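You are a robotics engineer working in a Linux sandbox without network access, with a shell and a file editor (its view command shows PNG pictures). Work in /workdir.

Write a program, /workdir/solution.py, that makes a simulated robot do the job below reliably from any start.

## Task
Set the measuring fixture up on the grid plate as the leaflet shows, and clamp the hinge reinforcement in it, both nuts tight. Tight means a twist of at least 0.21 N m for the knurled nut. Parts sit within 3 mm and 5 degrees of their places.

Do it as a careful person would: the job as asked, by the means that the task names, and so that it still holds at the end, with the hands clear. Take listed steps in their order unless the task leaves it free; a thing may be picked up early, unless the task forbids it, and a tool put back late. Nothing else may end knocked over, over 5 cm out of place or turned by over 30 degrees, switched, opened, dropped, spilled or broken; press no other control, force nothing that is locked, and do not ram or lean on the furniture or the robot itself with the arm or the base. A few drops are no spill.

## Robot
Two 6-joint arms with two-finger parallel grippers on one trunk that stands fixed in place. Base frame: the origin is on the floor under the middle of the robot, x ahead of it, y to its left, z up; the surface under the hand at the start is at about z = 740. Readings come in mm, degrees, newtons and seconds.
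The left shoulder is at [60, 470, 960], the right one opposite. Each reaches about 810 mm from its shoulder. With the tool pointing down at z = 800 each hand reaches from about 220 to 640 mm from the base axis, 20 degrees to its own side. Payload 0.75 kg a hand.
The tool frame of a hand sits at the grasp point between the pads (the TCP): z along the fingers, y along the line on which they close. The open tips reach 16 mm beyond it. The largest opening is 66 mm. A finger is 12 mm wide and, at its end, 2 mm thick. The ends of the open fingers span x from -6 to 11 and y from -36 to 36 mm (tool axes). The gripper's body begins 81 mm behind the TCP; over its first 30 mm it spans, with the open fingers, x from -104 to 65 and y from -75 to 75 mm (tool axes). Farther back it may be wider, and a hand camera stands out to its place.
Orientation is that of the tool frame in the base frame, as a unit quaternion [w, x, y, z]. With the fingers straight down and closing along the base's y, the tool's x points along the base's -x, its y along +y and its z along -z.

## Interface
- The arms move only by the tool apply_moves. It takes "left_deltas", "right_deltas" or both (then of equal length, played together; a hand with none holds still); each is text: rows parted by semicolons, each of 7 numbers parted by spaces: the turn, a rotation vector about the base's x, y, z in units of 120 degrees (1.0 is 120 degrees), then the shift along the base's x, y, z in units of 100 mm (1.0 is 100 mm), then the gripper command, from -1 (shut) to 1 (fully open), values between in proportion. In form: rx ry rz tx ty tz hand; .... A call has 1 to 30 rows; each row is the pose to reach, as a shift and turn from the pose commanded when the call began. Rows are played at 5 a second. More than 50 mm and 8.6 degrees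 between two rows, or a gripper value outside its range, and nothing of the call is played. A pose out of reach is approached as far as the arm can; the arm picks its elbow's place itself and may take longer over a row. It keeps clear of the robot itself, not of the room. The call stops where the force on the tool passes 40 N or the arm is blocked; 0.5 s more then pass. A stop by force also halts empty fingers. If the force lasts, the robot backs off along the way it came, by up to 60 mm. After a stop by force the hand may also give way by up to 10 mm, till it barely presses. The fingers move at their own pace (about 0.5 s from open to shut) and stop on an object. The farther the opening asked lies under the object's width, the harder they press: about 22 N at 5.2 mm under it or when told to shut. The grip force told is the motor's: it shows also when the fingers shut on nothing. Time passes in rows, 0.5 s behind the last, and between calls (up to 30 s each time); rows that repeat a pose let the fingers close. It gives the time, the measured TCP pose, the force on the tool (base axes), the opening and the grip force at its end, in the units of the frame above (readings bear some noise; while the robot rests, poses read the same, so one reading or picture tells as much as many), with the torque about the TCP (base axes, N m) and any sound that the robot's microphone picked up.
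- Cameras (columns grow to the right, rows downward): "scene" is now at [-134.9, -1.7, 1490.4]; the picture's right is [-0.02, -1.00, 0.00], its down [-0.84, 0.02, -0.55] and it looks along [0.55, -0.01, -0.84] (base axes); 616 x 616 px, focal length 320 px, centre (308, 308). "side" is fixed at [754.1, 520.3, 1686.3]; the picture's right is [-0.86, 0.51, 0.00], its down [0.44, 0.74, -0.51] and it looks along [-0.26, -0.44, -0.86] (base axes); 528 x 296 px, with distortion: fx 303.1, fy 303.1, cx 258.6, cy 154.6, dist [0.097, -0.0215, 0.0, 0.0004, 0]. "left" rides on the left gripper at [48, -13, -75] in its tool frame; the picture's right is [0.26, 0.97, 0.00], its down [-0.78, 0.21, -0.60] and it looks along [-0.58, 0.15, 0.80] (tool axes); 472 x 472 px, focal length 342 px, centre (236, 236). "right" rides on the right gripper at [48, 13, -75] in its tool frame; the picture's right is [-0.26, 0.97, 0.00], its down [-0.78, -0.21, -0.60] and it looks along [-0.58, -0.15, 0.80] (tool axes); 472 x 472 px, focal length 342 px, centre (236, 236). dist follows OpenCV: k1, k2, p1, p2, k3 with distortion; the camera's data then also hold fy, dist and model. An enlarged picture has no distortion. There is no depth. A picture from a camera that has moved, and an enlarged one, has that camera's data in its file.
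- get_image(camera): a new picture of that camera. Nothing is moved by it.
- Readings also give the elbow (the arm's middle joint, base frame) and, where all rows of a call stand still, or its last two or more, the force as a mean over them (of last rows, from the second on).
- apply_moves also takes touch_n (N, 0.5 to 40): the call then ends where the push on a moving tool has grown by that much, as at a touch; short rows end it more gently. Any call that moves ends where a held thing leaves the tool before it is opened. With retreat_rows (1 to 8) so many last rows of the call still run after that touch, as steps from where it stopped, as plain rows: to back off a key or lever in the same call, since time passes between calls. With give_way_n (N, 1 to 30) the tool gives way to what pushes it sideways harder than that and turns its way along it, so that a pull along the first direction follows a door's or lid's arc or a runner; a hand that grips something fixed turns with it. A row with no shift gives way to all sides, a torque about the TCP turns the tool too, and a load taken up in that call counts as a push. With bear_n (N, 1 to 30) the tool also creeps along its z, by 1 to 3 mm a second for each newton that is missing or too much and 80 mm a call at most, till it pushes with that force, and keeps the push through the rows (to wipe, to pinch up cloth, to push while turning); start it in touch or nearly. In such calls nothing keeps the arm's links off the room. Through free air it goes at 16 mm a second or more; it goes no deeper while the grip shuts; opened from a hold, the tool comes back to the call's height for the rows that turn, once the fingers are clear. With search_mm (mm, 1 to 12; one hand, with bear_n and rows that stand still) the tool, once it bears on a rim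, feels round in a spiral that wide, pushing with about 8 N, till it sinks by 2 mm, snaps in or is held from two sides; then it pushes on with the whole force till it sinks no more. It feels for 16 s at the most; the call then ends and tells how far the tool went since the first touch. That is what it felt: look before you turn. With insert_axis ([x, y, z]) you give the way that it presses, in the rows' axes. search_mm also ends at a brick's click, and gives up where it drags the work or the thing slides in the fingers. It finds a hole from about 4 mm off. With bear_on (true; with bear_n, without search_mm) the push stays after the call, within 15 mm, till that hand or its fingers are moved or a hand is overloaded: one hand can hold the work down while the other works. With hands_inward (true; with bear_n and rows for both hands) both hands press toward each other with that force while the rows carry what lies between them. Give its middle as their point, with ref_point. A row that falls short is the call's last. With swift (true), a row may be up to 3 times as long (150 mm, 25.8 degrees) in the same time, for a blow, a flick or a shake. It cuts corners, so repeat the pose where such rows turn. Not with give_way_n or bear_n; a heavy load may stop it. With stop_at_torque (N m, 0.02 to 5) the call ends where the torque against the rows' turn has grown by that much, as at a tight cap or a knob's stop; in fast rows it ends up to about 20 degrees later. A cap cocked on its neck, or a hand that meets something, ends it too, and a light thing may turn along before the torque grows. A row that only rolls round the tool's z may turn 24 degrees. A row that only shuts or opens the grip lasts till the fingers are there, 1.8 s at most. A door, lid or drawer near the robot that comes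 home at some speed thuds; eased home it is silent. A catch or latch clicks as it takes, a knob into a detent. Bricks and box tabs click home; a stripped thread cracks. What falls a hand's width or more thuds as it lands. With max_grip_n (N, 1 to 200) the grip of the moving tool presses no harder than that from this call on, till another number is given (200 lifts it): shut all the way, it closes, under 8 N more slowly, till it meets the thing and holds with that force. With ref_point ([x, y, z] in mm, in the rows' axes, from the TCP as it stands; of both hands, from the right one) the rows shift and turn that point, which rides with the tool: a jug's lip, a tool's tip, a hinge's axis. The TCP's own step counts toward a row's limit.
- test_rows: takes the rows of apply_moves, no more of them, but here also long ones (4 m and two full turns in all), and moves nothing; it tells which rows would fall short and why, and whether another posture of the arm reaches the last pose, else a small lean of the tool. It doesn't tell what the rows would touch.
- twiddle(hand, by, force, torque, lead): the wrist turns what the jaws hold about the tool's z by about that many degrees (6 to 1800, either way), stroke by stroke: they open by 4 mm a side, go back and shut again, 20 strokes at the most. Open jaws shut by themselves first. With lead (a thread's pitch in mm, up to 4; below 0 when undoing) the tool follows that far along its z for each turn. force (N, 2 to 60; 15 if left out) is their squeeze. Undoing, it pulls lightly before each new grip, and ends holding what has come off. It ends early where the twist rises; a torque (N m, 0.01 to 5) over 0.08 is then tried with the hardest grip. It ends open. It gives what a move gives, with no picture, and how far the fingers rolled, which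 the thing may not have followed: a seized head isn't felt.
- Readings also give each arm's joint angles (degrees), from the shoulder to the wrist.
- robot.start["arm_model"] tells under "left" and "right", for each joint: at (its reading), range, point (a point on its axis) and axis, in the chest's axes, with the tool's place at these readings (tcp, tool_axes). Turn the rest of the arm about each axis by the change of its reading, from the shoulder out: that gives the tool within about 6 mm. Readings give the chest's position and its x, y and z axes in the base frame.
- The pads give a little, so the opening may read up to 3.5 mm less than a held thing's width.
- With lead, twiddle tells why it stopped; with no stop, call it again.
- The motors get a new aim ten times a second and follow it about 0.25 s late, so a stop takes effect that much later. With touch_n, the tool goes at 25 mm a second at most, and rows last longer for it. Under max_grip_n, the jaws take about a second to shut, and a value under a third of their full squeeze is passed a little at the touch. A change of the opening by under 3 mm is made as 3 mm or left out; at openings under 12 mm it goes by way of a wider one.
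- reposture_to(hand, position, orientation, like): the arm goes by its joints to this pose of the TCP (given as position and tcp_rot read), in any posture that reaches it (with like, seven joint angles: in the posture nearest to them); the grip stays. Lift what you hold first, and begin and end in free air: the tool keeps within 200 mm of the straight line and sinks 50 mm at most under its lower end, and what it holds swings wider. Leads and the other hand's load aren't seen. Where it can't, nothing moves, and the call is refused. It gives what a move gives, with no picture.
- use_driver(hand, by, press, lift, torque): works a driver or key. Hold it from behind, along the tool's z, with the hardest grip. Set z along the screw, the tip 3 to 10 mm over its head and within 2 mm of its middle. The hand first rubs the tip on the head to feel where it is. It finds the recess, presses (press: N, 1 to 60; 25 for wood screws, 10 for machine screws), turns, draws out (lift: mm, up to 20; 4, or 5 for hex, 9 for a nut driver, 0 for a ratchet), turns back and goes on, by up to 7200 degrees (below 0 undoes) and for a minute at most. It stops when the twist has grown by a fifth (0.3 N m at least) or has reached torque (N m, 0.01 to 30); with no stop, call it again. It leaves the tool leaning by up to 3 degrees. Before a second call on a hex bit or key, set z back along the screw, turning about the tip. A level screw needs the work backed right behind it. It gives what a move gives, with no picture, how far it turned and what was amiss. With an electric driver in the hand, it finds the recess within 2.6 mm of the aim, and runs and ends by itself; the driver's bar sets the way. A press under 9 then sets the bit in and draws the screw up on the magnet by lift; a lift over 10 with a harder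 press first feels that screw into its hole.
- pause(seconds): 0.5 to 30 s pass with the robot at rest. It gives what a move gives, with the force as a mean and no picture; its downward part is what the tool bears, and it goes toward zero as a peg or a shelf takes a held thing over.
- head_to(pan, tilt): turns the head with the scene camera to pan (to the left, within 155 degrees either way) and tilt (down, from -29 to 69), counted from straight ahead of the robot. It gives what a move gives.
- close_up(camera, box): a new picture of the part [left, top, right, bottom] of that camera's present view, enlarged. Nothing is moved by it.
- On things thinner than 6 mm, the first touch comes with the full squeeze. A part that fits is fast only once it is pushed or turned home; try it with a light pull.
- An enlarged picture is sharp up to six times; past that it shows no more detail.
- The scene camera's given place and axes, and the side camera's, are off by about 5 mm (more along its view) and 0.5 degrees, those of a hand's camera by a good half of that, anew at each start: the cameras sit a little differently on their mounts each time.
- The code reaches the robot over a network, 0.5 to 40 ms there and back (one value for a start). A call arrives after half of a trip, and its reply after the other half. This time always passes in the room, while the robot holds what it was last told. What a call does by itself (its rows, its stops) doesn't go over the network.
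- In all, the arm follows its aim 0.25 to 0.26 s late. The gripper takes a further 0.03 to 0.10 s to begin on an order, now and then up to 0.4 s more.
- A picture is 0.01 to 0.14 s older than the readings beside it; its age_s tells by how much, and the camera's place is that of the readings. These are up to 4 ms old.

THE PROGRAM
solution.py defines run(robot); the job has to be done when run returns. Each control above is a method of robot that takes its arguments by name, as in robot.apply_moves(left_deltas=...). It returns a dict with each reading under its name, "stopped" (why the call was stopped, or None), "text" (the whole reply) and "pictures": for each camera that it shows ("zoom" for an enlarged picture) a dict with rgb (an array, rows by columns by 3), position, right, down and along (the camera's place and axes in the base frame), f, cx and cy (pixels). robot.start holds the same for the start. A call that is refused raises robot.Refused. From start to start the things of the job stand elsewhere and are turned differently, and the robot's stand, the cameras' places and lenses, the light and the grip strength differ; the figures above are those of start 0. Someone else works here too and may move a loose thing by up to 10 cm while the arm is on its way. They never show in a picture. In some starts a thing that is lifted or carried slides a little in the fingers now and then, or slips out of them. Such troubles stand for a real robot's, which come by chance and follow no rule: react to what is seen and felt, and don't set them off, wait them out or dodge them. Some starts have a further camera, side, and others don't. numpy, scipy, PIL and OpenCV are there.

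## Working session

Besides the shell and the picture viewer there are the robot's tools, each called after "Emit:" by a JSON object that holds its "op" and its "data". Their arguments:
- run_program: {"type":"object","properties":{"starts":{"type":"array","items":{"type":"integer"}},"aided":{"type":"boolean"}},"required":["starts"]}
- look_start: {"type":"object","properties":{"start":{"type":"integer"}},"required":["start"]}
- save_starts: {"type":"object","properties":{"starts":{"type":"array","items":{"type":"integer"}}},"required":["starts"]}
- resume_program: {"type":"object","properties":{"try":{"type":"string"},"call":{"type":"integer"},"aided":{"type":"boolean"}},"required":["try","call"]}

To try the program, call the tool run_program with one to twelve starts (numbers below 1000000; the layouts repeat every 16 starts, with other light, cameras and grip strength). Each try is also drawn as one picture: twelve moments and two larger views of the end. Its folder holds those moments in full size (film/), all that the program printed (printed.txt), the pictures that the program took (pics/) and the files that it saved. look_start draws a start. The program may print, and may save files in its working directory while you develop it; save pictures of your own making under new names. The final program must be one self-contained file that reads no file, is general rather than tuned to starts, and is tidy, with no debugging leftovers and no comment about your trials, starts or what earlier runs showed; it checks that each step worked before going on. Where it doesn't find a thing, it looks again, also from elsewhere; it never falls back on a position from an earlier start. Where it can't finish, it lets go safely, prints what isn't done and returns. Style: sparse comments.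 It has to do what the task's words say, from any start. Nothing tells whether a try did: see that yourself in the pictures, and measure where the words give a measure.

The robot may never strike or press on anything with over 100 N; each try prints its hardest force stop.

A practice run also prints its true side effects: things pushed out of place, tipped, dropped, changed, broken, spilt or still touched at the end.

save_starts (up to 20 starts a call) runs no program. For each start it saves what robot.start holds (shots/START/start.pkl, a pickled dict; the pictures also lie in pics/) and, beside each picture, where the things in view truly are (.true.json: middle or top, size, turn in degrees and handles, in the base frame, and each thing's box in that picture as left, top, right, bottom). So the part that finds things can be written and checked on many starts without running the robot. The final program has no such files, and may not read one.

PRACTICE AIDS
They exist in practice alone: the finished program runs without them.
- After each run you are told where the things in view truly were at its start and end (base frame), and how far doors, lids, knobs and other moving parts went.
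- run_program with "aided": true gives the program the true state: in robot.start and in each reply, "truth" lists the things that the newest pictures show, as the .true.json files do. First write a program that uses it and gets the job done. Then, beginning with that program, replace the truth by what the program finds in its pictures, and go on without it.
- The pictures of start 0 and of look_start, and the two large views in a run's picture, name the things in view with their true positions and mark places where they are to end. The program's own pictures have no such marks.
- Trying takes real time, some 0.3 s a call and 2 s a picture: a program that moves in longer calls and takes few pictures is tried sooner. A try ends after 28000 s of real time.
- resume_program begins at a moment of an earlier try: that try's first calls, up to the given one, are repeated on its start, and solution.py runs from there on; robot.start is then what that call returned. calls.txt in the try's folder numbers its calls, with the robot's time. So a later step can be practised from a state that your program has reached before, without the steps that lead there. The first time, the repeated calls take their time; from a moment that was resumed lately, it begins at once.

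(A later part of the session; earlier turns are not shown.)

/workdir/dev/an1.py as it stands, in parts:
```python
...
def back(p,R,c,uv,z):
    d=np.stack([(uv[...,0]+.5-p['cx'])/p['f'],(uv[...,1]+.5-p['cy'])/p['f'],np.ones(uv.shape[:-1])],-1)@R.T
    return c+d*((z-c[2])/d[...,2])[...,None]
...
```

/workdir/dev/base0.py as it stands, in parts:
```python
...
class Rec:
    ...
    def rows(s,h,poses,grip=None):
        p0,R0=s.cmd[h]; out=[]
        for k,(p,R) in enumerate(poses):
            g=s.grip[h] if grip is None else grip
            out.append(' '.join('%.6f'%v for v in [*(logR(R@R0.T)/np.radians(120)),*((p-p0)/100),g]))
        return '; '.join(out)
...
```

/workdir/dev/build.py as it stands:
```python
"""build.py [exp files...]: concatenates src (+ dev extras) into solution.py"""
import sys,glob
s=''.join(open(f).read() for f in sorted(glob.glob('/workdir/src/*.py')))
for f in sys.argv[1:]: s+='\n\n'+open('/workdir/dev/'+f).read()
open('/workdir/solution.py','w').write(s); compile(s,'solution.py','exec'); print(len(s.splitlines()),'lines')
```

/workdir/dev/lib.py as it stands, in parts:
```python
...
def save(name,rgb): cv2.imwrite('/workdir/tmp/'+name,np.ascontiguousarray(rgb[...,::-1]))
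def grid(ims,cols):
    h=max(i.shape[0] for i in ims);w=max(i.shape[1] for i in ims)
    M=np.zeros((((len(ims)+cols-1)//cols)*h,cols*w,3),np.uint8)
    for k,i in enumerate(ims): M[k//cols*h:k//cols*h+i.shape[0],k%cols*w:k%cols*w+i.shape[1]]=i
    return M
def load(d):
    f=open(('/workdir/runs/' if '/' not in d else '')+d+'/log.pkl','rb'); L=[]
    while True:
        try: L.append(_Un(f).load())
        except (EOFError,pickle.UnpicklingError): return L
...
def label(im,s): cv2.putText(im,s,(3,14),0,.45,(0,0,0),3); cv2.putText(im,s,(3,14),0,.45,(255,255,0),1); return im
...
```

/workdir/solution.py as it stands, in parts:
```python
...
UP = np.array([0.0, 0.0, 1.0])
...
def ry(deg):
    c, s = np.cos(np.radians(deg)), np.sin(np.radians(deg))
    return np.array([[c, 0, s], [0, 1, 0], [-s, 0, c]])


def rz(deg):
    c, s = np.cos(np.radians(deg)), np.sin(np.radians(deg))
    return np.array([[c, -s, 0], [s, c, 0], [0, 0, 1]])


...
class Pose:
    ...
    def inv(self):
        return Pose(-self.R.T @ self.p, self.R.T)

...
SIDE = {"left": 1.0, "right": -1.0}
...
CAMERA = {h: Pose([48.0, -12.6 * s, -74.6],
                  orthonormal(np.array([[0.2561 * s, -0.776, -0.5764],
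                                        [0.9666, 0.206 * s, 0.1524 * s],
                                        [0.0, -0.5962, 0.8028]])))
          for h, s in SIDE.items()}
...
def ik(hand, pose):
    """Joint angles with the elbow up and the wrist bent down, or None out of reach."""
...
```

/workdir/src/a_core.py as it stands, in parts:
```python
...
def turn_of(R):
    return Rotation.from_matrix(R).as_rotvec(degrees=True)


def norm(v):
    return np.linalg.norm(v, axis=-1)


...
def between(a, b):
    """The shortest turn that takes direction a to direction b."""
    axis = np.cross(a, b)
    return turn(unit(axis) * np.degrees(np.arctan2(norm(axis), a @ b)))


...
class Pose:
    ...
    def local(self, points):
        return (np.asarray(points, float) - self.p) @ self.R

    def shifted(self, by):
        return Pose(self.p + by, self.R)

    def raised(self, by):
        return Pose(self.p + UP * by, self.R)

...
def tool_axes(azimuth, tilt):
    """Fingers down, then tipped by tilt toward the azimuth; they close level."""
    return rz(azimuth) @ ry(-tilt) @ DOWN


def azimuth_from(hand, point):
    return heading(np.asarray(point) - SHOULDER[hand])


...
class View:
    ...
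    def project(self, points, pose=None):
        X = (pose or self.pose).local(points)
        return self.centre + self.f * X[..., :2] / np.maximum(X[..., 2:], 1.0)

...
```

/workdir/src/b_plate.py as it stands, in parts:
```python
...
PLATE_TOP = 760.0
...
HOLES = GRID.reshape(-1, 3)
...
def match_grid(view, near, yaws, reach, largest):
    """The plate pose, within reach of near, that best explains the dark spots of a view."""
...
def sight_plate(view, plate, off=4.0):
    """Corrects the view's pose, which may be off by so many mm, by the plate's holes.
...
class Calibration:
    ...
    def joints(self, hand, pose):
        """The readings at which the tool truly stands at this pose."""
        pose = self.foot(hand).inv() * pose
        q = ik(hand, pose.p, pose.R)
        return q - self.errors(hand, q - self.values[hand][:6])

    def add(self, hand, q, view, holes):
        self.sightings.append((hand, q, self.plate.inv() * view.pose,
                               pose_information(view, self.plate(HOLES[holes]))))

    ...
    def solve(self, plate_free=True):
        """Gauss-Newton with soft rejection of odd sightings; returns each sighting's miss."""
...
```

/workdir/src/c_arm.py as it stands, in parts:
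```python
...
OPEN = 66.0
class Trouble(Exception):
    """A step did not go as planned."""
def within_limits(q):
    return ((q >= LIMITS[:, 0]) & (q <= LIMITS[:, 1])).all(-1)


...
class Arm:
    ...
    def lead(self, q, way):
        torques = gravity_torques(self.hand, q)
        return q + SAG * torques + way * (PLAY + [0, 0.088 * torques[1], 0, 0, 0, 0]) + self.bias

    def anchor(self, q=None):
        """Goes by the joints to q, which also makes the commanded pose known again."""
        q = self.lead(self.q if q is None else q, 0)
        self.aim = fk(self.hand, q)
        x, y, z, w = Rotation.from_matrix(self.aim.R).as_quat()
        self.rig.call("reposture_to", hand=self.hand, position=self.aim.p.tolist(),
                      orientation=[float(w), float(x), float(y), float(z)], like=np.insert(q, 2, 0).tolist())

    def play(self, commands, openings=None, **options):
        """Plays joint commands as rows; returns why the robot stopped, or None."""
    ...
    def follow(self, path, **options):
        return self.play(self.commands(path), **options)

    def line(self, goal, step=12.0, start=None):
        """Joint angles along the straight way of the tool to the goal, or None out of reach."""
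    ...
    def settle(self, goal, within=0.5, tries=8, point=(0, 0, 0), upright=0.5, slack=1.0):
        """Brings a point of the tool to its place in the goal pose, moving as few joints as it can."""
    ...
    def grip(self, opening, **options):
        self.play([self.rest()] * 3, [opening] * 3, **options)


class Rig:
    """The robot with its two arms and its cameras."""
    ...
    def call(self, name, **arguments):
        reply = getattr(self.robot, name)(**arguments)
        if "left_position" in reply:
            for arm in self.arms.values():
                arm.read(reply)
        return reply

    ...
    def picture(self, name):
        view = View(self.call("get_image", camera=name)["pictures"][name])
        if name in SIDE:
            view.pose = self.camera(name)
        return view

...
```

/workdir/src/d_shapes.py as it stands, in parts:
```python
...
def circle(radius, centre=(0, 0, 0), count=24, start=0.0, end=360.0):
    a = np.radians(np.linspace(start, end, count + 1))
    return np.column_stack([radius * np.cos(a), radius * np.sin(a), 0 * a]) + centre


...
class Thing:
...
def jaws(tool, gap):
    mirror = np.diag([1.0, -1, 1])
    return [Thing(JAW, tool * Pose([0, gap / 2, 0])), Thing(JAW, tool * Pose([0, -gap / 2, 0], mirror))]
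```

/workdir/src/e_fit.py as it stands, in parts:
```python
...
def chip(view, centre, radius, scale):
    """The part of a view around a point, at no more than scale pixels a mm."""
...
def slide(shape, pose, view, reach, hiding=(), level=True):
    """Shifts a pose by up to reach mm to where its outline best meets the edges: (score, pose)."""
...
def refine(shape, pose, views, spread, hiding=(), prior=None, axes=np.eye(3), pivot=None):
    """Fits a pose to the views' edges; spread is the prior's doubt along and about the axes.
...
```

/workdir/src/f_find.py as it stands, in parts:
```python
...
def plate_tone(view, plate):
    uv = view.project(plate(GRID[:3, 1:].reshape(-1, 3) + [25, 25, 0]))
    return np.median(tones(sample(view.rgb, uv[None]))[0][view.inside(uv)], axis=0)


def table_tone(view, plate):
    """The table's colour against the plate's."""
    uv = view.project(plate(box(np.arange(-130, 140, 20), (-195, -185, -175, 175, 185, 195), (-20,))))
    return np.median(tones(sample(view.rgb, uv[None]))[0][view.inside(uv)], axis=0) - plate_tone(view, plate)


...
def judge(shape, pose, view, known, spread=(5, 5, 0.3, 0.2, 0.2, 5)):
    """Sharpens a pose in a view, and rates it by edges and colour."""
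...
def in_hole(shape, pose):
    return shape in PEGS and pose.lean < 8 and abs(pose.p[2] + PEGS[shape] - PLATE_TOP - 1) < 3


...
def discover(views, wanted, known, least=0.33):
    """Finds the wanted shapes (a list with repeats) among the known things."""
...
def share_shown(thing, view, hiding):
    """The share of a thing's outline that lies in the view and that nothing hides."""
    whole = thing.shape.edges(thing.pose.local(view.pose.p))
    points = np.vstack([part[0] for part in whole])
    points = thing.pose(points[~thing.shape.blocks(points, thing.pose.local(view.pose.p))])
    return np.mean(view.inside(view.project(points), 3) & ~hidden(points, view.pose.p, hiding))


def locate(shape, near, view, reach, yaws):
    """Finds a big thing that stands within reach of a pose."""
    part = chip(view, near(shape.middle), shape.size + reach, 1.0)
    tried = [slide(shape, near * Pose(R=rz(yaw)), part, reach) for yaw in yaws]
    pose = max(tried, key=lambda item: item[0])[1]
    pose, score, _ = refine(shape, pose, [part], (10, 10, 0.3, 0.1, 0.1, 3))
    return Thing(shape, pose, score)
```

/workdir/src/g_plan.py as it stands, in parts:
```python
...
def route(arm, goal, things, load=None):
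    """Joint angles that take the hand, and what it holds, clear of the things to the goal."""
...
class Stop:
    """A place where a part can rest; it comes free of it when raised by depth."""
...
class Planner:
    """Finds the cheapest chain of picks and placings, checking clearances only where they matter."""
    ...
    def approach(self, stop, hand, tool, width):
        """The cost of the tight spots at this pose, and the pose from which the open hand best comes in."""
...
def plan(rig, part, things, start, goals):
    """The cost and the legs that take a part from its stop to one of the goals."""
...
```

```bash
cd /workdir; cat > src/h_cell.py <<'E'


# ---------------------------------------------------------------- what stands where

PARK = {hand: ik(hand, np.array([250, 520 * side, 1020]), tool_axes(15 * side, 0)) for hand, side in SIDE.items()}


def looking(hand, target, distance, azimuth, elevation, roll=0):
    """The tool's pose at which the hand's camera looks at a target."""
    axes = rz(azimuth) @ ry(elevation) @ np.array([[0.0, 0, 1], [1, 0, 0], [0, 1, 0]]) @ rz(roll)
    return Pose(target - distance * axes[:, 2], axes) * CAMERA[hand].inv()


def calibration_postures(hand, plate, count=9):
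    """Postures as unlike as can be, all with a good view of the plate; the safest comes first."""
    options = []
    for distance, swing, elevation, roll in itertools.product((200, 260, 330), (-45, 0, 45), (35, 55, 75), (-70, 0, 70)):
        pose = looking(hand, plate([-15, 30 * SIDE[hand], 0]), distance, azimuth_from(hand, plate.p) + swing, elevation, roll)
        q = ik(hand, pose.p, pose.R)
        if within_limits(q) and q[2] > 50 and q[4] > 18 and pose(EXTREMES)[:, 2].min() > 875 and pose.p[0] < plate.p[0] + 60:
            options.append((elevation - 0.2 * (abs(roll) + abs(swing)) + 0.01 * distance, q))
    Q = np.array([q for _, q in sorted(options, key=lambda option: -option[0])])
    chosen = [0]
    while len(chosen) < min(count, len(Q)):
        chosen.append(int(np.argmax(norm((Q[:, None] - Q[chosen]) * [3, 2, 2, 1, 1.5, 1]).min(1))))
    order = [chosen.pop(0)]
    while chosen:
        order.append(chosen.pop(int(np.argmin(norm(Q[chosen] - Q[order[-1]])))))
    return Q[order]


def best_view(views, point):
    return max(views, key=lambda view: min(*view.project(point), *(view.size - view.project(point))) / view.f)


class Cell:
    """The things on the table, kept up to date by looking."""

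    def __init__(self, robot):
        self.rig, self.things, self.colours = Rig(robot), [], {}
        self.arms = self.rig.arms

    @property
    def plate(self):
        return self.rig.calibration.plate

    def others(self, *left_out):
        return [thing for thing in self.things if thing not in left_out]

    def go(self, arm, q, load=None, without=()):
        if arm.follow(route(arm, q, self.others(*without), load)):
            raise Trouble("the %s arm was stopped on its way" % arm.hand)

    def park(self):
        for hand, arm in self.arms.items():
            if abs(arm.q - PARK[hand]).max() > 4:
                self.go(arm, PARK[hand])

    def close_up(self, camera, points, margin):
        view = self.rig.close_up(camera, points, margin)
        view.grey, view.table = self.colours[camera]
        return view

    def find_plate(self):
        for pan, tilt in ((0, 50), (0, 44), (12, 50), (-12, 50)):
            self.rig.call("head_to", pan=pan, tilt=tilt)
            self.rig.lenses["scene"] = self.rig.picture("scene")
            view = self.rig.close_up("scene", box((390, 670), (-330, 330), (PLATE_TOP,)), 0)
            plate = match_grid(view, np.array([530, 0, PLATE_TOP]), np.arange(-10, 11, 2), 220, 21)[0]
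            if plate is not None and self.aim_scene(plate):
                return plate
        raise Trouble("the plate was not found")

    def aim_scene(self, plate):
        """Takes the scene camera's true place and colours from the plate."""
        view = self.rig.close_up("scene", plate(HOLES), 40)
        if sight_plate(view, plate, 40) is None:
            return False
        self.rig.lenses["scene"].pose = view.pose
        self.colours["scene"] = plate_tone(view, plate), table_tone(view, plate)
        return True

    def set_fixtures(self):
        plate = self.plate
        view = self.close_up("scene", plate(box((100, 480), (-330, 330), (-20, 200))), 0)
        self.things = [Thing(PLATE, plate, placed=True), *(Thing(STUD, plate * Pose(top), placed=True) for top in STUDS.values()),
                       locate(LEAFLET, plate * Pose([200, 0, -20]), view, 160, np.arange(-14, 15))]

    def calibrate(self, arm):
        calibration, colours = self.rig.calibration, []
        for q in calibration_postures(arm.hand, self.plate):
            self.go(arm, q)
            view = self.rig.picture(arm.hand)
            holes = sight_plate(view, self.plate, 70 if len(colours) < 3 else 15)
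            if holes is not None and holes.sum() >= 8:
                calibration.add(arm.hand, arm.q, view, holes)
                calibration.solve()
                colours.append((plate_tone(view, self.plate), table_tone(view, self.plate)))
        if len(colours) < 4:
            raise Trouble("the %s camera does not see the plate" % arm.hand)
        self.colours[arm.hand] = np.median(colours, axis=0)
        self.park()

    def prepare(self):
        for hand, arm in self.arms.items():
            arm.anchor(PARK[hand])
        self.rig.calibration.plate = self.find_plate()
        self.set_fixtures()
        for arm in self.arms.values():
            self.calibrate(arm)
        self.aim_scene(self.plate)
        self.set_fixtures()
        view = self.close_up("scene", self.plate(box((-220, 250), (150, 520), (0,))), 0)
        for shape, xy in RACKS.items():
            rough = locate(shape, self.plate * Pose([*xy, -20]), view, 120, np.arange(-30, 31, 3))
            self.things.append(locate(shape, rough.pose, view, 6, np.arange(-3, 4)))
        self.survey()

    def missing(self):
        return [shape for shape, count in PARTS.items() for _ in range(count - sum(t.shape is shape for t in self.things))]

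    def tiles(self):
        return [self.close_up("scene", box((x - 155, x + 155), (y - 160, y + 160), (750,)), 25)
                for x in (330, 640) for y in (-480, -160, 160, 480)]

    def gone(self, thing, view, hiding=()):
        """Whether the view shows that a thing is no longer in its place."""
        known = self.others(thing) + list(hiding)
        if share_shown(thing, view, [other for other in known if other.distance(thing.middle) < 400]) < 0.5:
            return False
        seen = judge(thing.shape, thing.pose, view, known)
        return seen.score < 0.22 or norm(seen.middle - thing.middle) > 9

    def survey(self):
        """Looks over the whole table from the head, and finds what is missing or has moved."""
        views = self.tiles()
        for thing in list(self.things):
            view = best_view(views, thing.middle)
            if thing.shape in PARTS and self.gone(thing, view):
                trace("gone", thing.shape.name, thing.middle)  # dev
                self.things.remove(thing)
        found = discover(views, self.missing(), self.things)
        trace("found", len(found), [(t.shape.name, t.middle, round(t.pose.lean)) for t in found if len(found) < 5])  # dev
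        self.things += found

    def refresh(self):
        """Parks the arms and makes sure that all is where it is believed to be."""
        self.park()
        views = [self.close_up("scene", box((260, 800), (y - 230, y + 230), (750,)), 0) for y in (-400, 0, 400)]
        if self.missing() or any(self.gone(thing, best_view(views, thing.middle))
                                 for thing in self.things if thing.shape in PARTS):
            self.survey()
E
cat > src/i_work.py <<'E'


# ---------------------------------------------------------------- taking and placing

def upright_like(pose, shape, like):
    """The same pose of a turned part, spun about its own axis to be nearest to another."""
    if not isinstance(shape, Turned):
        return pose
    return Pose(pose.p, between(like.R[:, 2], pose.R[:, 2]) @ like.R)


class Worker:
    """One hand's work with one part."""

    def __init__(self, cell, hand, part):
        self.cell, self.rig, self.arm, self.hand = cell, cell.rig, cell.arms[hand], hand
        self.part, self.shape, self.load = part, part.shape, None

    def move(self, pose, step=12.0, **options):
        path = self.arm.line(pose, step)
        if path is None:
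            raise Trouble("the %s hand cannot reach" % self.hand)
        return self.arm.follow(path + path[-1:], **options)

    def glide(self, pose, step=12.0):
        if self.move(pose, step):
            raise Trouble("the %s hand was stopped" % self.hand)

    def own_jaws(self):
        return jaws(self.arm.tool, self.arm.gap)

    def look_at_part(self):
        """Finds the part from close by; False if it is not as it was thought to be."""
        part, shape = self.part, self.shape
        view = self.cell.close_up(self.hand, part.pose(shape.corners), 22)
        known = [thing for thing in self.cell.others(part) if thing.distance(part.middle) < 150] + self.own_jaws()
        pose = slide(shape, part.pose, chip(view, part.middle, shape.size + 20, 1.6), 20, known)[1]
        seen = judge(shape, pose, view, known, (5, 5, 1, 0.5, 0.5, 5))
        trace("hover", shape.name, seen.middle - part.middle, seen.score, view=view, things=[seen])  # dev
        if seen.score < 0.4:
            return False
        part.pose = upright_like(seen.pose, shape, part.pose)
        return True

    def pick(self, leg):
        arm, part = self.arm, self.part
        planner = Planner(self.rig, part, self.cell.things, [leg.hold])
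        hover = planner.approach(leg.start, self.hand, leg.pick, leg.hold.width)[1]
        relative, lead_in = part.pose.inv() * leg.pick, hover.p - leg.pick.p
        self.cell.go(arm, arm.joints(hover))
        if not self.look_at_part():
            raise Trouble("the %s is not where it was" % self.shape.name)
        grasp = part.pose * relative
        arm.opening = min(OPEN, leg.hold.width + JAW_PLAY)
        self.glide(grasp.shifted(0.6 * lead_in))
        self.glide(grasp.shifted(0.1 * lead_in + UP), 8)
        miss = arm.settle(grasp, 0.8, 3, (2.5, 0, 8), 1.0, 0.8)
        before = arm.tool
        arm.grip(0)
        trace("grasp", miss, grasp.local(before.p), arm.gap, arm.squeeze, before.local(arm.tool.p))  # dev
        if abs(arm.gap + 1.2 - leg.hold.width) > 3.5:
            raise Trouble("the %s was missed" % self.shape.name)
        held = before.inv() * part.pose
        self.load = Thing(self.shape, held.shifted([0, -held(self.shape.middle * (self.shape is not HINGE))[1] * 0, 0]))
        self.glide(arm.tool.raised(leg.start.depth + 8), 4)
        self.glide(arm.tool.raised(22))
        self.look_in_hand()

    def look_in_hand(self):
        tool, shape = self.arm.tool, self.shape
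        pose = tool * self.load.pose
        view = self.cell.close_up(self.hand, pose(shape.corners), 8)
        hiding, pivot = self.own_jaws(), pose.local(tool([2.5, 0, 8]))
        pose = slide(shape, pose, chip(view, pose(shape.middle), shape.size + 8, 3), 4, hiding, level=False)[1]
        pose, score, doubt = refine(shape, pose, [chip(view, pose(shape.middle), shape.size + 4, 9)], (1.5, 1, 1.5, 1, 5, 1),
                                    hiding, tool * self.load.pose, tool.R, pivot)
        held = upright_like(tool.inv() * pose, shape, self.load.pose)
        trace("in hand", score, held(pivot) - self.load.pose(pivot), turn_of(held.R @ self.load.pose.R.T),  # dev
              "y", held([0, 0, pivot[2]])[1], np.sqrt(doubt.diagonal()), view=view, things=[Thing(shape, pose)])  # dev
        if score < 0.3:
            raise Trouble("the %s is not in the hand" % shape.name)
        self.load.pose = held
        return view

    def holding_at(self, pose):
        """The tool's pose that brings the load to a pose."""
        return pose * self.load.pose.inv()

    def place(self, leg):
        arm, stop, shape = self.arm, leg.stop, self.shape
        goal = leg.place * leg.hold.tool.inv()
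        goal = upright_like(stop.pose, shape, leg.place * self.load.pose) if isinstance(shape, Turned) else stop.pose
        self.cell.go(arm, arm.joints(self.holding_at(goal.raised(stop.depth + 14))), self.load, [self.part])
        self.look_in_hand()
        view = self.rig.picture(self.hand)  # dev
        believed = view.pose  # dev
        holes = sight_plate(view, self.cell.plate)  # dev
        trace("sight", None if holes is None else (holes.sum(), (view.pose * believed.inv())(goal.p) - goal.p))  # dev
        if holes is not None:  # dev
            goal = believed * view.pose.inv() * goal  # dev
        tip = self.load.pose.p
        self.glide(self.holding_at(goal.raised(stop.depth + 2.5)), 6)
        for attempt in range(6):
            miss = arm.settle(self.holding_at(goal.raised(stop.depth + 2)), 0.5, 5, tip, 0.5, 1.0)
            stopped = self.move(self.holding_at(goal.raised(max(stop.depth - 6, -1.5))), 3)
            at = goal.inv() * arm.tool * self.load.pose
            trace("enter", miss, at.p, at.lean, stopped)  # dev
            if at.p[2] < max(stop.depth - 2.5, 1):
                break
            self.glide(arm.tool.raised(3))
        self.move(self.holding_at(goal.raised(-2)), 4)
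        at = goal.inv() * arm.tool * self.load.pose
        trace("home", at.p, at.lean)  # dev
        self.look_in_hand()
        at = goal.inv() * arm.tool * self.load.pose
        trace("home", at.p, at.lean)  # dev
        self.part.pose, self.load = stop.pose, None
        hover = Planner(self.rig, self.part, self.cell.things, [leg.hold]).approach(stop, self.hand, leg.place, leg.hold.width)[1]
        arm.grip(min(OPEN, leg.hold.width + JAW_PLAY))
        self.glide(arm.tool.shifted(hover.p - leg.place.p), 10)
        self.look_at_part()
        self.part.pose = stop.pose
E
cat > dev/rec.py <<'E'
import pickle as _pk, time as _tm, traceback as _tb
np.set_printoptions(precision=2, suppress=True, linewidth=200)
_REC=[]
class _Pk(_pk.Pickler):
    def persistent_id(s,o):
        if isinstance(o,Pose): return ('Pose',o.p.tolist(),o.R.tolist())
def _fmt(x):
    if isinstance(x,(float,np.floating)): return '%.2f'%x
    if isinstance(x,np.ndarray): return '['+' '.join(('%.1f' if abs(v)>=.095 and abs(v)<100 else '%.0f' if abs(v)>=100 else '%.2f')%v for v in x.ravel())+']'
    if isinstance(x,(list,tuple)): return '('+' '.join(_fmt(v) for v in x)+')'
    return str(x)
def trace(*items,view=None,things=()):
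    r=_REC[0]; line='%d %.0fs '%(r.n,r.t)+' '.join(_fmt(i) for i in items)
    r.txt.write(line+'\n'); r.txt.flush()
    if view is not None:
        d={k:v for k,v in view.__dict__.items() if k!='rgb'}; d['jpg']=cv2.imencode('.jpg',np.ascontiguousarray(view.rgb),[1,95])[1]
        r.note('view',line,d,[(t.shape.name,t.pose) for t in things])
class Recorder:
    def __init__(s, robot):
        s._r=robot; s.start=robot.start; s.Refused=robot.Refused; s.f=open('log.pkl','wb'); s.txt=open('trace.txt','w'); s.n=0; s.t=0; s.last=robot.start; s.real=0
        _REC[:]=[s]
    def note(s,*item):
        _Pk(s.f).dump(item); s.f.flush()
    def __getattr__(s,name):
        f=getattr(s._r,name)
        def g(**kw):
            t=_tm.time(); r=f(**kw); s.real+=_tm.time()-t; s.n+=1; s.t=r.get('t',s.t)
            if 'left_position' in r: s.last=r
            s.reply=r
            s.note(name,kw,{k:v for k,v in r.items() if k!='pictures'},s.n)
            if r.get('stopped'): trace('STOP',r['stopped'])
            txt=r.get('text','')
            for ln in txt.splitlines():
                if 'sound' in ln.lower() or 'heard' in ln.lower(): trace('SOUND',ln[:150])
            return r
        return g
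E
cat > dev/x8.py <<'E'
_G=[(GOLD,(25,75,-14),14),(GOLD,(-25,75,-14),14),(BLUE,(25,-75,-14),14),(BLUE,(-25,-75,-14),14),(PAD,(25,75,20),10),(PAD,(25,-75,40),10),(PIN,(-25,75,20),10),(PIN,(-25,-75,40),10),
(BLACK_SPACER,(75,75,0),62),(WHITE_SPACER,(75,-75,0),82),(HINGE,(0,0,40),14),(FINGER,(75,75,42),20),(FINGER,(75,-75,62),20),(SPHERE,(-75,125,-14),14),(SPHERE,(-75,-125,-14),14)]
def run(robot):
    robot=Recorder(robot); cell=Cell(robot); t0=_tm.time()
    try:
        cell.prepare(); trace('missing',[s.name for s in cell.missing()])
        for sh,at,depth in _G:
            goal=Stop(cell.plate*Pose(at),depth)
            for attempt in range(4):
                cell.refresh(); things=cell.things
                goal.seats=tuple(t for t in things if t.placed and (t.distance(goal.pose.p)<3 or (sh in(FINGER,NUT) and t.shape in (HINGE,FINGER))))
                legs=None
                for part in sorted([t for t in things if t.shape is sh and not t.placed],key=lambda t:-t.pose.p[1]*np.sign(at[1])):
                    cost,legs=plan(cell.rig,part,things,Stop(part.pose,PEGS[sh] if in_hole(sh,part.pose) else 0),[goal])
                    if legs: break
                if not legs: raise Trouble('no plan for '+sh.name)
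                leg=legs[0]; w=Worker(cell,leg.hand,part)
                trace('=====',sh.name,cost,[(l.hand,round(float(np.degrees(np.arccos(-l.place.R[2,2]))*np.sign(-l.place.R[2,0])))) for l in legs],leg.hold.tool.p,leg.hold.width)
                w.pick(leg); w.place(leg)
                if leg.stop is goal: part.placed=True; break
    except Exception as e:
        trace(_tb.format_exc()[-600:]); print(repr(e))
    print(robot.t,robot.n,robot.real,_tm.time()-t0)
E
python3 dev/build.py rec.py x8.py
```

```text
1783 lines
```

Emit:
{"op": "run_program", "data": {"starts": [0]}}

```text
start 0: the program ran to its end; ended at 306 s after 220 calls; force stops 0; side effects: none; picture: runs/008_start0/film.png
truly, at the start (base frame, mm): short gold column middle [726.0, 355.0, 762.0], turned 174.0 degrees; locating pin middle [376.0, 129.0, 757.0], turned -74.0 degrees; short gold column middle [688.0, 270.0, 762.0], turned 30.0 degrees; rest pad middle [588.0, 386.0, 750.0], turned 179.0 degrees; tall blue column middle [542.0, 159.0, 772.0], turned -159.0 degrees; locating pin middle [432.0, 390.0, 757.0], turned -25.0 degrees; tall blue column middle [518.0, 214.0, 772.0], turned -121.0 degrees; rest pad middle [413.0, 14.0, 750.0], turned 127.0 degrees; reference sphere middle [281.0, 221.0, 776.0], turned -102.0 degrees; reference sphere middle [278.0, 139.0, 776.0], turned -32.0 degrees; hinge reinforcement middle [580.0, -472.0, 755.0], turned 84.0 degrees; short black spacer middle [392.0, -200.0, 761.0], turned -140.0 degrees; clamp finger middle [463.0, -251.0, 745.0], turned 115.0 degrees; long white spacer middle [283.0, -97.0, 771.0], turned -120.0 degrees; clamp finger middle [721.0, -328.0, 745.0], turned -61.0 degrees; knurled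 nut middle [484.0, -372.0, 748.0], turned 100.0 degrees
truly, at the end (base frame, mm): short gold column middle [555.0, 45.0, 768.0], turned 141.0 degrees; locating pin middle [376.0, 129.0, 757.0], turned -74.0 degrees; short gold column middle [505.0, 45.0, 768.0], turned 12.0 degrees; rest pad middle [576.0, 145.0, 750.0], turned 178.0 degrees; tall blue column middle [555.0, -105.0, 778.0], turned 174.0 degrees; locating pin middle [432.0, 390.0, 757.0], turned -25.0 degrees; tall blue column middle [505.0, -105.0, 778.0], turned 129.0 degrees; rest pad middle [413.0, 14.0, 750.0], turned 127.0 degrees; reference sphere middle [281.0, 221.0, 776.0], turned -102.0 degrees; reference sphere middle [278.0, 139.0, 776.0], turned -32.0 degrees; hinge reinforcement middle [580.0, -472.0, 755.0], turned 84.0 degrees; short black spacer middle [392.0, -200.0, 761.0], turned -140.0 degrees; clamp finger middle [463.0, -251.0, 745.0], turned 115.0 degrees; long white spacer middle [283.0, -97.0, 771.0], turned -120.0 degrees; clamp finger middle [721.0, -328.0, 745.0], turned -61.0 degrees; knurled nut middle [484.0, -372.0, 748.0], turned 100.0 degrees
Trouble('the left arm was stopped on its way')
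305.5 220 303.73542881011963 328.2543454170227
```

```bash
cd /workdir; cut -c1-170 runs/008_start0/trace.txt
```

```text
57 90s found 17 ()
57 90s missing ()
60 90s ===== gold column 1.20 ((left 35)) [-3.1 0.00 38.8] 22
62 111s hover gold column [0.07 0.5 0.8] 0.81
68 118s grasp 1.55 [-1.4 1.5 -1.2] 20.90 22.30 [-0.6 -0.09 0.03]
71 121s in hand 0.83 [2.4 1.5 2.0] [0.2 -0.8 -0.1] y 0.02 [0.08 0.06 0.1 0.6 0.3 0.8]
73 125s in hand 0.83 [0.7 0.01 1.0] [0.03 -0.1 -0.02] y 0.02 [0.09 0.07 0.1 0.6 0.3 0.8]
74 125s sight None
81 133s enter 0.58 [-0.2 0.6 8.9] 0.21 None
82 134s home [0.6 -0.08 0.3] 0.32
83 134s in hand 0.65 [0.1 -0.00 -0.2] [-0.04 -0.4 0.03] y 0.01 [0.09 0.08 0.2 0.6 0.3 0.8]
83 134s home [0.6 -0.05 0.4] 0.67
86 138s hover gold column [0.6 -0.5 -0.3] 0.85
90 142s ===== gold column 0.92 ((left 30)) [-2.3 0.00 34.5] 22
92 147s hover gold column [0.2 0.2 0.5] 0.69
97 153s grasp 0.68 [0.5 0.6 0.5] 20.50 22.20 [-1.0 0.2 -0.1]
100 156s in hand 0.83 [0.3 0.7 -0.05] [-0.03 -0.5 0.02] y 0.03 [0.08 0.06 0.1 0.5 0.3 0.9]
102 159s in hand 0.81 [0.02 0.02 -0.01] [0.03 -0.1 -0.02] y 0.04 [0.08 0.06 0.1 0.5 0.3 0.9]
103 159s sight (6 [-0.07 0.1 0.02])
108 165s enter 0.38 [1.2 -0.5 12.3] 0.68 None
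111 169s enter 0.12 [1.8 -1.1 12.1] 0.69 None
118 177s enter 3.38 [0.5 -0.5 8.5] 0.51 None
119 178s home [1.4 -0.5 0.8] 0.53
120 178s in hand 0.61 [-0.05 -0.03 -0.2] [-0.6 3.3 0.3] y 0.01 [0.08 0.06 0.1 0.6 0.3 0.8]
120 178s home [-0.01 0.3 1.0] 2.87
123 182s hover gold column [0.3 0.2 -0.7] 0.82
127 186s ===== blue column 4.67 ((left 20) (right 20)) [1.3 0.00 53.7] 22
129 192s hover blue column [0.5 -0.1 -0.4] 0.87
134 198s grasp 0.78 [0.7 0.08 -0.1] 20.90 22.40 [0.05 -0.1 -0.2]
137 200s in hand 0.82 [0.8 0.2 -1.0] [0.08 -0.5 -0.03] y 0.04 [0.2 0.07 0.2 0.4 0.3 0.9]
139 204s in hand 0.80 [0.4 0.04 2.4] [-0.4 0.3 0.1] y 0.08 [0.2 0.08 0.2 0.4 0.3 0.9]
140 204s sight (6 [0.00 0.05 0.08])
147 212s enter 2.08 [-0.6 0.6 5.9] 0.17 None
148 213s home [0.2 0.2 0.2] 0.07
149 213s in hand 0.77 [0.07 -0.03 -0.1] [-0.01 -0.4 0.00] y 0.06 [0.2 0.09 0.3 0.4 0.4 0.9]
149 213s home [0.4 0.1 0.2] 0.33
152 216s hover blue column [0.5 -0.8 -0.7] 0.89
156 222s ===== blue column 0.33 ((right 20)) [1.3 0.00 39.2] 22
158 227s hover blue column [0.8 0.6 -0.06] 0.84
164 234s grasp 0.53 [-0.4 -0.5 -0.4] 20.90 21.70 [-0.1 0.4 -0.2]
167 237s in hand 0.83 [0.7 -0.6 -0.6] [-1.0 0.2 0.4] y -0.07 [0.09 0.06 0.1 0.4 0.2 0.9]
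169 239s in hand 0.84 [0.01 -0.07 0.02] [-0.2 0.03 0.08] y -0.13 [0.09 0.07 0.1 0.4 0.2 0.9]
170 239s sight None
172 242s enter 0.43 [-0.4 -0.2 6.6] 0.13 None
173 243s home [0.4 0.5 0.1] 0.05
174 243s in hand 0.74 [0.02 0.01 -0.06] [0.1 0.03 -0.04] y -0.12 [0.09 0.07 0.1 0.4 0.3 0.9]
174 243s home [0.4 0.4 0.2] 0.11
177 247s hover blue column [0.3 0.3 0.08] 0.83
181 251s ===== blue column 3.78 ((left 45)) [-7.4 0.00 61.0] 22
183 256s hover blue column [-0.3 0.3 0.6] 0.77
189 264s grasp 0.23 [-0.3 0.08 -0.1] 20.90 22.00 [-0.3 -0.06 -0.2]
192 266s in hand 0.79 [0.1 0.1 0.5] [0.2 0.3 -0.2] y -0.04 [0.1 0.1 0.1 0.7 0.3 0.7]
194 273s in hand 0.81 [0.8 0.09 2.2] [-0.3 -1.0 0.3] y 0.06 [0.2 0.1 0.2 0.7 0.4 0.7]
195 273s sight None
199 278s enter 0.41 [-0.9 -2.3 4.2] 0.59 None
200 279s home [1.6 1.9 0.5] 0.72
201 279s in hand 0.72 [0.2 -0.04 -0.4] [-0.3 1.7 0.3] y 0.01 [0.2 0.1 0.2 0.7 0.3 0.7]
201 279s home [0.3 0.2 0.5] 1.22
204 282s hover blue column [0.7 -1.0 -0.6] 0.88
208 288s ===== rest pad 2.89 ((left 35)) [-3.1 0.00 29.6] 18
210 292s hover rest pad [0.4 0.2 0.3] 0.85
216 300s grasp 2.63 [-2.4 2.0 -0.4] 16.60 22.00 [-0.4 0.4 -0.1]
219 302s in hand 0.91 [-0.4 1.8 -0.9] [-0.8 -0.09 0.6] y -0.16 [0.1 0.09 0.3 0.6 0.3 0.8]
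220 306s STOP stopped in row 11 (left hand): the held thing left the tool; the commanded pose is now the measured one
220 306s Traceback (most recent call last):
  File "solution.py", line 1779, in run
    w.pick(leg); w.place(leg)
                 ~~~~~~~^^^^^
  File "solution.py", line 1691, in place
    self.cell.go(arm, arm.joints(self.holding_at(goal.raised(stop.depth + 14))), self.load, [self.part])
    ~~~~~~~~~~~~^^^^^^^^^^^^^^^^^^^^^^^^^^^^^^^^^^^^^^^^^^^^^^^^^^^^^^^^^^^^^^^^^^^^^^^^^^^^^^^^^^^^^^^^
  File "solution.py", line 1498, in go
    raise Trouble("the %s arm was stopped on its way" % arm.hand)
<run_path>.Trouble: the left arm was stopped on its way
```

```bash
cd /workdir/dev; cat > x9.py <<'E'
def run(robot):
    robot=Recorder(robot); rig=Rig(robot); arm=rig.arms['left']; rng=np.random.default_rng(1)
    for p,tilt in (((520,130,900),30),((540,40,900),48)):
        p=np.array(p,float); q0=ik('left',p,tool_axes(azimuth_from('left',p),tilt)); arm.anchor(q0)
        for n in range(70):
            way=np.where(abs(arm.q-q0)>.5,np.sign(q0-arm.q),rng.choice([-1,1],6))*(rng.random(6)<.6)
            over=rng.uniform(-.25,.35,6)*np.array([.8,1,1,1.5,1.5,1.5]); before=arm.q; rows=(1,2,4)[n%3]; back=n%2
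            cmd=arm.lead(before,way)+way*over
            arm.play([cmd]*rows+[arm.lead(before+way*np.maximum(over,0),0)]*back)
            robot.note('step',tilt,rows,back,way,over,arm.q-before,before)
    print(robot.t)
E
python3 build.py rec.py x9.py
```

```text
1771 lines
```

Emit:
{"op": "run_program", "data": {"starts": [0,1]}}

```text
start 0: the program ran to its end; ended at 158 s after 142 calls; force stops 0; side effects: none; picture: runs/009_start0/film.png
truly, at the start (base frame, mm): short gold column middle [726.0, 355.0, 762.0], turned 174.0 degrees; locating pin middle [376.0, 129.0, 757.0], turned -74.0 degrees; short gold column middle [688.0, 270.0, 762.0], turned 30.0 degrees; rest pad middle [588.0, 386.0, 750.0], turned 179.0 degrees; tall blue column middle [542.0, 159.0, 772.0], turned -159.0 degrees; locating pin middle [432.0, 390.0, 757.0], turned -25.0 degrees; tall blue column middle [518.0, 214.0, 772.0], turned -121.0 degrees; rest pad middle [413.0, 14.0, 750.0], turned 127.0 degrees; reference sphere middle [281.0, 221.0, 776.0], turned -102.0 degrees; reference sphere middle [278.0, 139.0, 776.0], turned -32.0 degrees; hinge reinforcement middle [580.0, -472.0, 755.0], turned 84.0 degrees; short black spacer middle [392.0, -200.0, 761.0], turned -140.0 degrees; clamp finger middle [463.0, -251.0, 745.0], turned 115.0 degrees; long white spacer middle [283.0, -97.0, 771.0], turned -120.0 degrees; clamp finger middle [721.0, -328.0, 745.0], turned -61.0 degrees; knurled nut middle [484.0, -372.0, 748.0], turned 100.0 degrees
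truly, at the end (base frame, mm): short gold column middle [726.0, 355.0, 762.0], turned 174.0 degrees; locating pin middle [376.0, 129.0, 757.0], turned -74.0 degrees; short gold column middle [688.0, 270.0, 762.0], turned 30.0 degrees; rest pad middle [588.0, 386.0, 750.0], turned 179.0 degrees; tall blue column middle [542.0, 159.0, 772.0], turned -159.0 degrees; locating pin middle [432.0, 390.0, 757.0], turned -25.0 degrees; tall blue column middle [518.0, 214.0, 772.0], turned -121.0 degrees; rest pad middle [413.0, 14.0, 750.0], turned 127.0 degrees; reference sphere middle [281.0, 221.0, 776.0], turned -102.0 degrees; reference sphere middle [278.0, 139.0, 776.0], turned -32.0 degrees; hinge reinforcement middle [580.0, -472.0, 755.0], turned 84.0 degrees; short black spacer middle [392.0, -200.0, 761.0], turned -140.0 degrees; clamp finger middle [463.0, -251.0, 745.0], turned 115.0 degrees; long white spacer middle [283.0, -97.0, 771.0], turned -120.0 degrees; clamp finger middle [721.0, -328.0, 745.0], turned -61.0 degrees; knurled nut middle [484.0, -372.0, 748.0], turned 100.0 degrees
158.3

start 1: the program ran to its end; ended at 157 s after 142 calls; force stops 0; side effects: none; picture: runs/009_start1/film.png
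truly, at the start (base frame, mm): short gold column middle [260.0, 504.0, 762.0], turned 70.0 degrees; locating pin middle [514.0, 607.0, 757.0], turned -169.0 degrees; short gold column middle [508.0, 438.0, 762.0], turned -88.0 degrees; rest pad middle [395.0, 191.0, 750.0], turned 44.0 degrees; tall blue column middle [738.0, 509.0, 772.0], turned 49.0 degrees; locating pin middle [401.0, 444.0, 757.0], turned 1.0 degrees; tall blue column middle [690.0, 478.0, 772.0], turned -82.0 degrees; rest pad middle [358.0, 186.0, 750.0], turned -144.0 degrees; reference sphere middle [710.0, 316.0, 776.0], turned -170.0 degrees; reference sphere middle [697.0, 263.0, 776.0], turned -135.0 degrees; hinge reinforcement middle [626.0, -122.0, 755.0], turned -14.0 degrees; short black spacer middle [381.0, 87.0, 761.0], turned 73.0 degrees; clamp finger middle [394.0, -171.0, 745.0], turned -23.0 degrees; long white spacer middle [641.0, 49.0, 771.0], turned 156.0 degrees; clamp finger middle [364.0, -87.0, 745.0], turned -140.0 degrees; knurled nut middle [476.0, -244.0, 748.0], turned 94.0 degrees
truly, at the end (base frame, mm): short gold column middle [260.0, 504.0, 762.0], turned 70.0 degrees; locating pin middle [514.0, 607.0, 757.0], turned -169.0 degrees; short gold column middle [508.0, 438.0, 762.0], turned -88.0 degrees; rest pad middle [395.0, 191.0, 750.0], turned 44.0 degrees; tall blue column middle [738.0, 509.0, 772.0], turned 49.0 degrees; locating pin middle [401.0, 444.0, 757.0], turned 1.0 degrees; tall blue column middle [690.0, 478.0, 772.0], turned -82.0 degrees; rest pad middle [358.0, 186.0, 750.0], turned -144.0 degrees; reference sphere middle [710.0, 316.0, 776.0], turned -170.0 degrees; reference sphere middle [697.0, 263.0, 776.0], turned -135.0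 degrees; hinge reinforcement middle [626.0, -122.0, 755.0], turned -14.0 degrees; short black spacer middle [381.0, 87.0, 761.0], turned 73.0 degrees; clamp finger middle [394.0, -171.0, 745.0], turned -23.0 degrees; long white spacer middle [641.0, 49.0, 771.0], turned 156.0 degrees; clamp finger middle [364.0, -87.0, 745.0], turned -140.0 degrees; knurled nut middle [476.0, -244.0, 748.0], turned 94.0 degrees
156.7
```

```bash
cd /workdir/dev; cat > a9.py <<'E'
from lib import *
import matplotlib; matplotlib.use('Agg'); import matplotlib.pyplot as plt
fig,ax=plt.subplots(2,6,figsize=(18,6))
for r,d in enumerate(('009_start0','009_start1')):
    S=[l for l in load(d) if l[0]=='step']
    way=np.array([s[4] for s in S]); over=np.array([s[5] for s in S]); ch=np.array([s[6] for s in S]); rows=np.array([s[2] for s in S]); tilt=np.array([s[1] for s in S])
    print(d,'idle rms',[round(float(np.sqrt(np.mean(ch[way[:,j]==0,j]**2))),3) for j in range(6)],S[0][7],S[-1][7])
    for j in range(6):
        for w,mk in ((1,'^'),(-1,'v')):
            m=way[:,j]==w; ax[r,j].scatter(over[m,j],ch[m,j]*w,c=[{1:'r',2:'g',4:'b'}[x] for x in rows[m]],marker=mk,s=18)
        ax[r,j].plot([-.3,0,.5],[0,0,.5],'k',lw=.5); ax[r,j].set_ylim(-.15,.9)
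plt.tight_layout(); plt.savefig('/workdir/tmp/a.png',dpi=90)
E
python3 a9.py
```

```text
Traceback (most recent call last):
  File "/workdir/dev/a9.py", line 2, in <module>
    import matplotlib; matplotlib.use('Agg'); import matplotlib.pyplot as plt
    ^^^^^^^^^^^^^^^^^
ModuleNotFoundError: No module named 'matplotlib'
```

View /workdir/tmp/a.png

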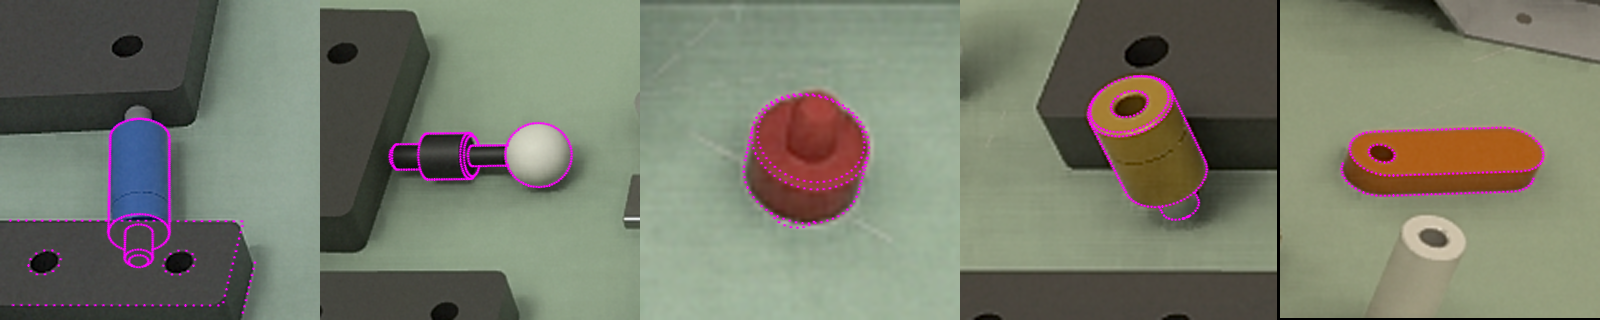

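```bash
cd /workdir/dev; cat >> lib.py <<'E'
def scatter(xs,ys,cols,xr,yr,size=260,title=''):
    im=np.full((size,size,3),255,np.uint8); f=lambda x,y:(int((x-xr[0])/(xr[1]-xr[0])*size),int((yr[1]-y)/(yr[1]-yr[0])*size))
    cv2.line(im,f(xr[0],0),f(xr[1],0),(150,)*3); cv2.line(im,f(0,yr[0]),f(0,yr[1]),(150,)*3); cv2.line(im,f(0,0),f(xr[1],xr[1]),(200,)*3); cv2.rectangle(im,(0,0),(size-1,size-1),(0,0,0))
    for x,y,c in zip(xs,ys,cols): cv2.circle(im,f(x,y),2,c,-1)
    return label(im,title)
E
cat > a9.py <<'E'
from lib import *
ims=[]
for r,d in enumerate(('009_start0','009_start1')):
    S=[l for l in load(d) if l[0]=='step']
    way=np.array([s[4] for s in S]); over=np.array([s[5] for s in S]); ch=np.array([s[6] for s in S]); rows=np.array([s[2] for s in S]); tilt=np.array([s[1] for s in S]); back=np.array([s[3] for s in S])
    print(d,'idle rms',[round(float(np.sqrt(np.mean(ch[way[:,j]==0,j]**2))),3) for j in range(6)],S[0][7],S[-1][7])
    for j in range(6):
        m=way[:,j]!=0
        ims.append(scatter(over[m,j],(ch*way)[m,j],[((255,0,0) if w>0 else (0,0,255)) if not(b and x==1) else (0,200,0) for w,b,x in zip(way[m,j],back[m],rows[m])],(-.4,.6),(-.15,.85),title='j%d'%(j+1)))
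save('a.png',grid(ims,6))
E
python3 a9.py
```

```text
009_start0 idle rms [0.028, 0.035, 0.07, 0.332, 0.175, 0.47] [36.59 27.7  84.49  0.12 36.28 -0.08] [41.12 37.36 79.06  1.03 14.46 -2.77]
009_start1 idle rms [0.021, 0.039, 0.08, 0.333, 0.145, 0.365] [36.36 27.89 85.07 -0.2  36.73  0.3 ] [41.43 36.16 79.    0.68 15.8  -1.63]
```

View /workdir/tmp/a.png

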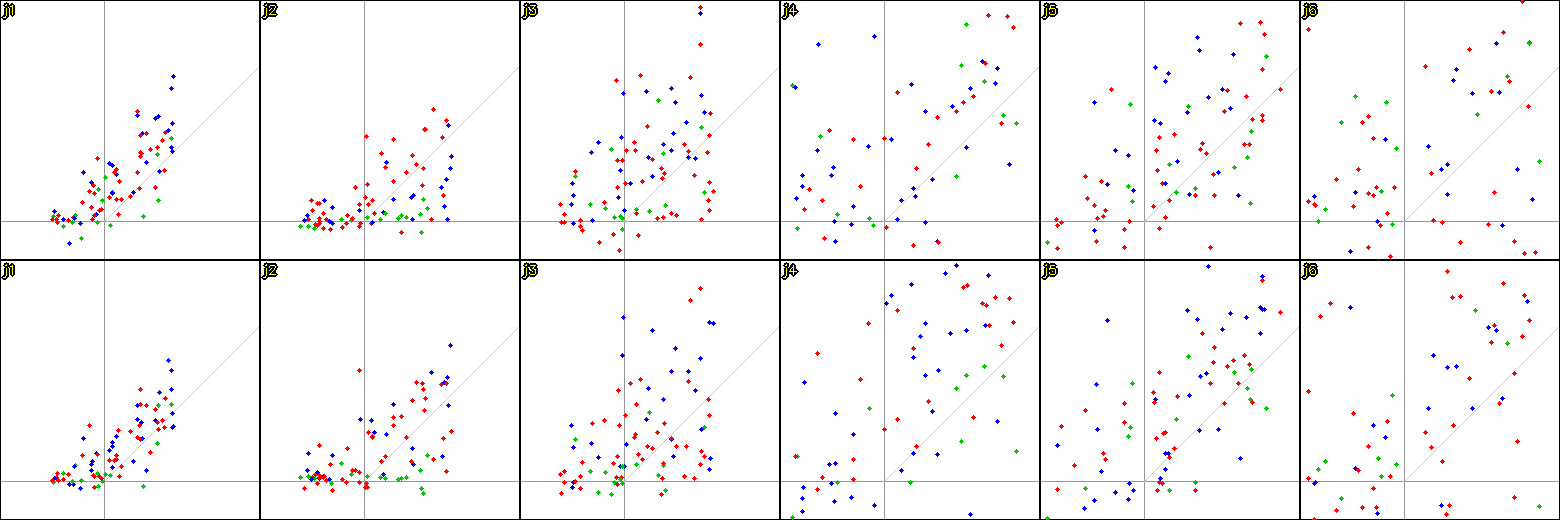

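```bash
cd /workdir/dev; cat > x9.py <<'E'
def run(robot):
    robot=Recorder(robot); rig=Rig(robot); arm=rig.arms['left']
    p=np.array((520,130,900.)); q0=ik('left',p,tool_axes(azimuth_from('left',p),30)); arm.anchor(q0)
    d=rz(azimuth_from('left',p))[:,1]
    def step(v,rows=1,**o):
        a=arm.tool; rig.call('apply_moves',left_deltas=';'.join('0 0 0 %f %f %f 1'%tuple(v/100*(k+1)/rows) for k in range(rows)),**o); return (arm.tool.p-a.p)@rz(azimuth_from('left',p))
    for size,rows,o in ((0,1,{}),(.04,1,{}),(.15,1,{}),(.4,1,{}),(1,1,{}),(2.5,1,{}),(1,8,{}),(1,1,dict(touch_n=30)),(4,8,{})):
        arm.anchor(q0); step(-d*10,2); step(d*8,4); t=robot.t
        X=np.array([step(d*size,rows,**o) for _ in range(10)]); print(size,rows,o,'mean',X.mean(0),'std',X.std(0),'%.1f'%((robot.t-t)/10),X[:,1].round(1))
E
python3 build.py rec.py x9.py
```

```text
1769 lines
```

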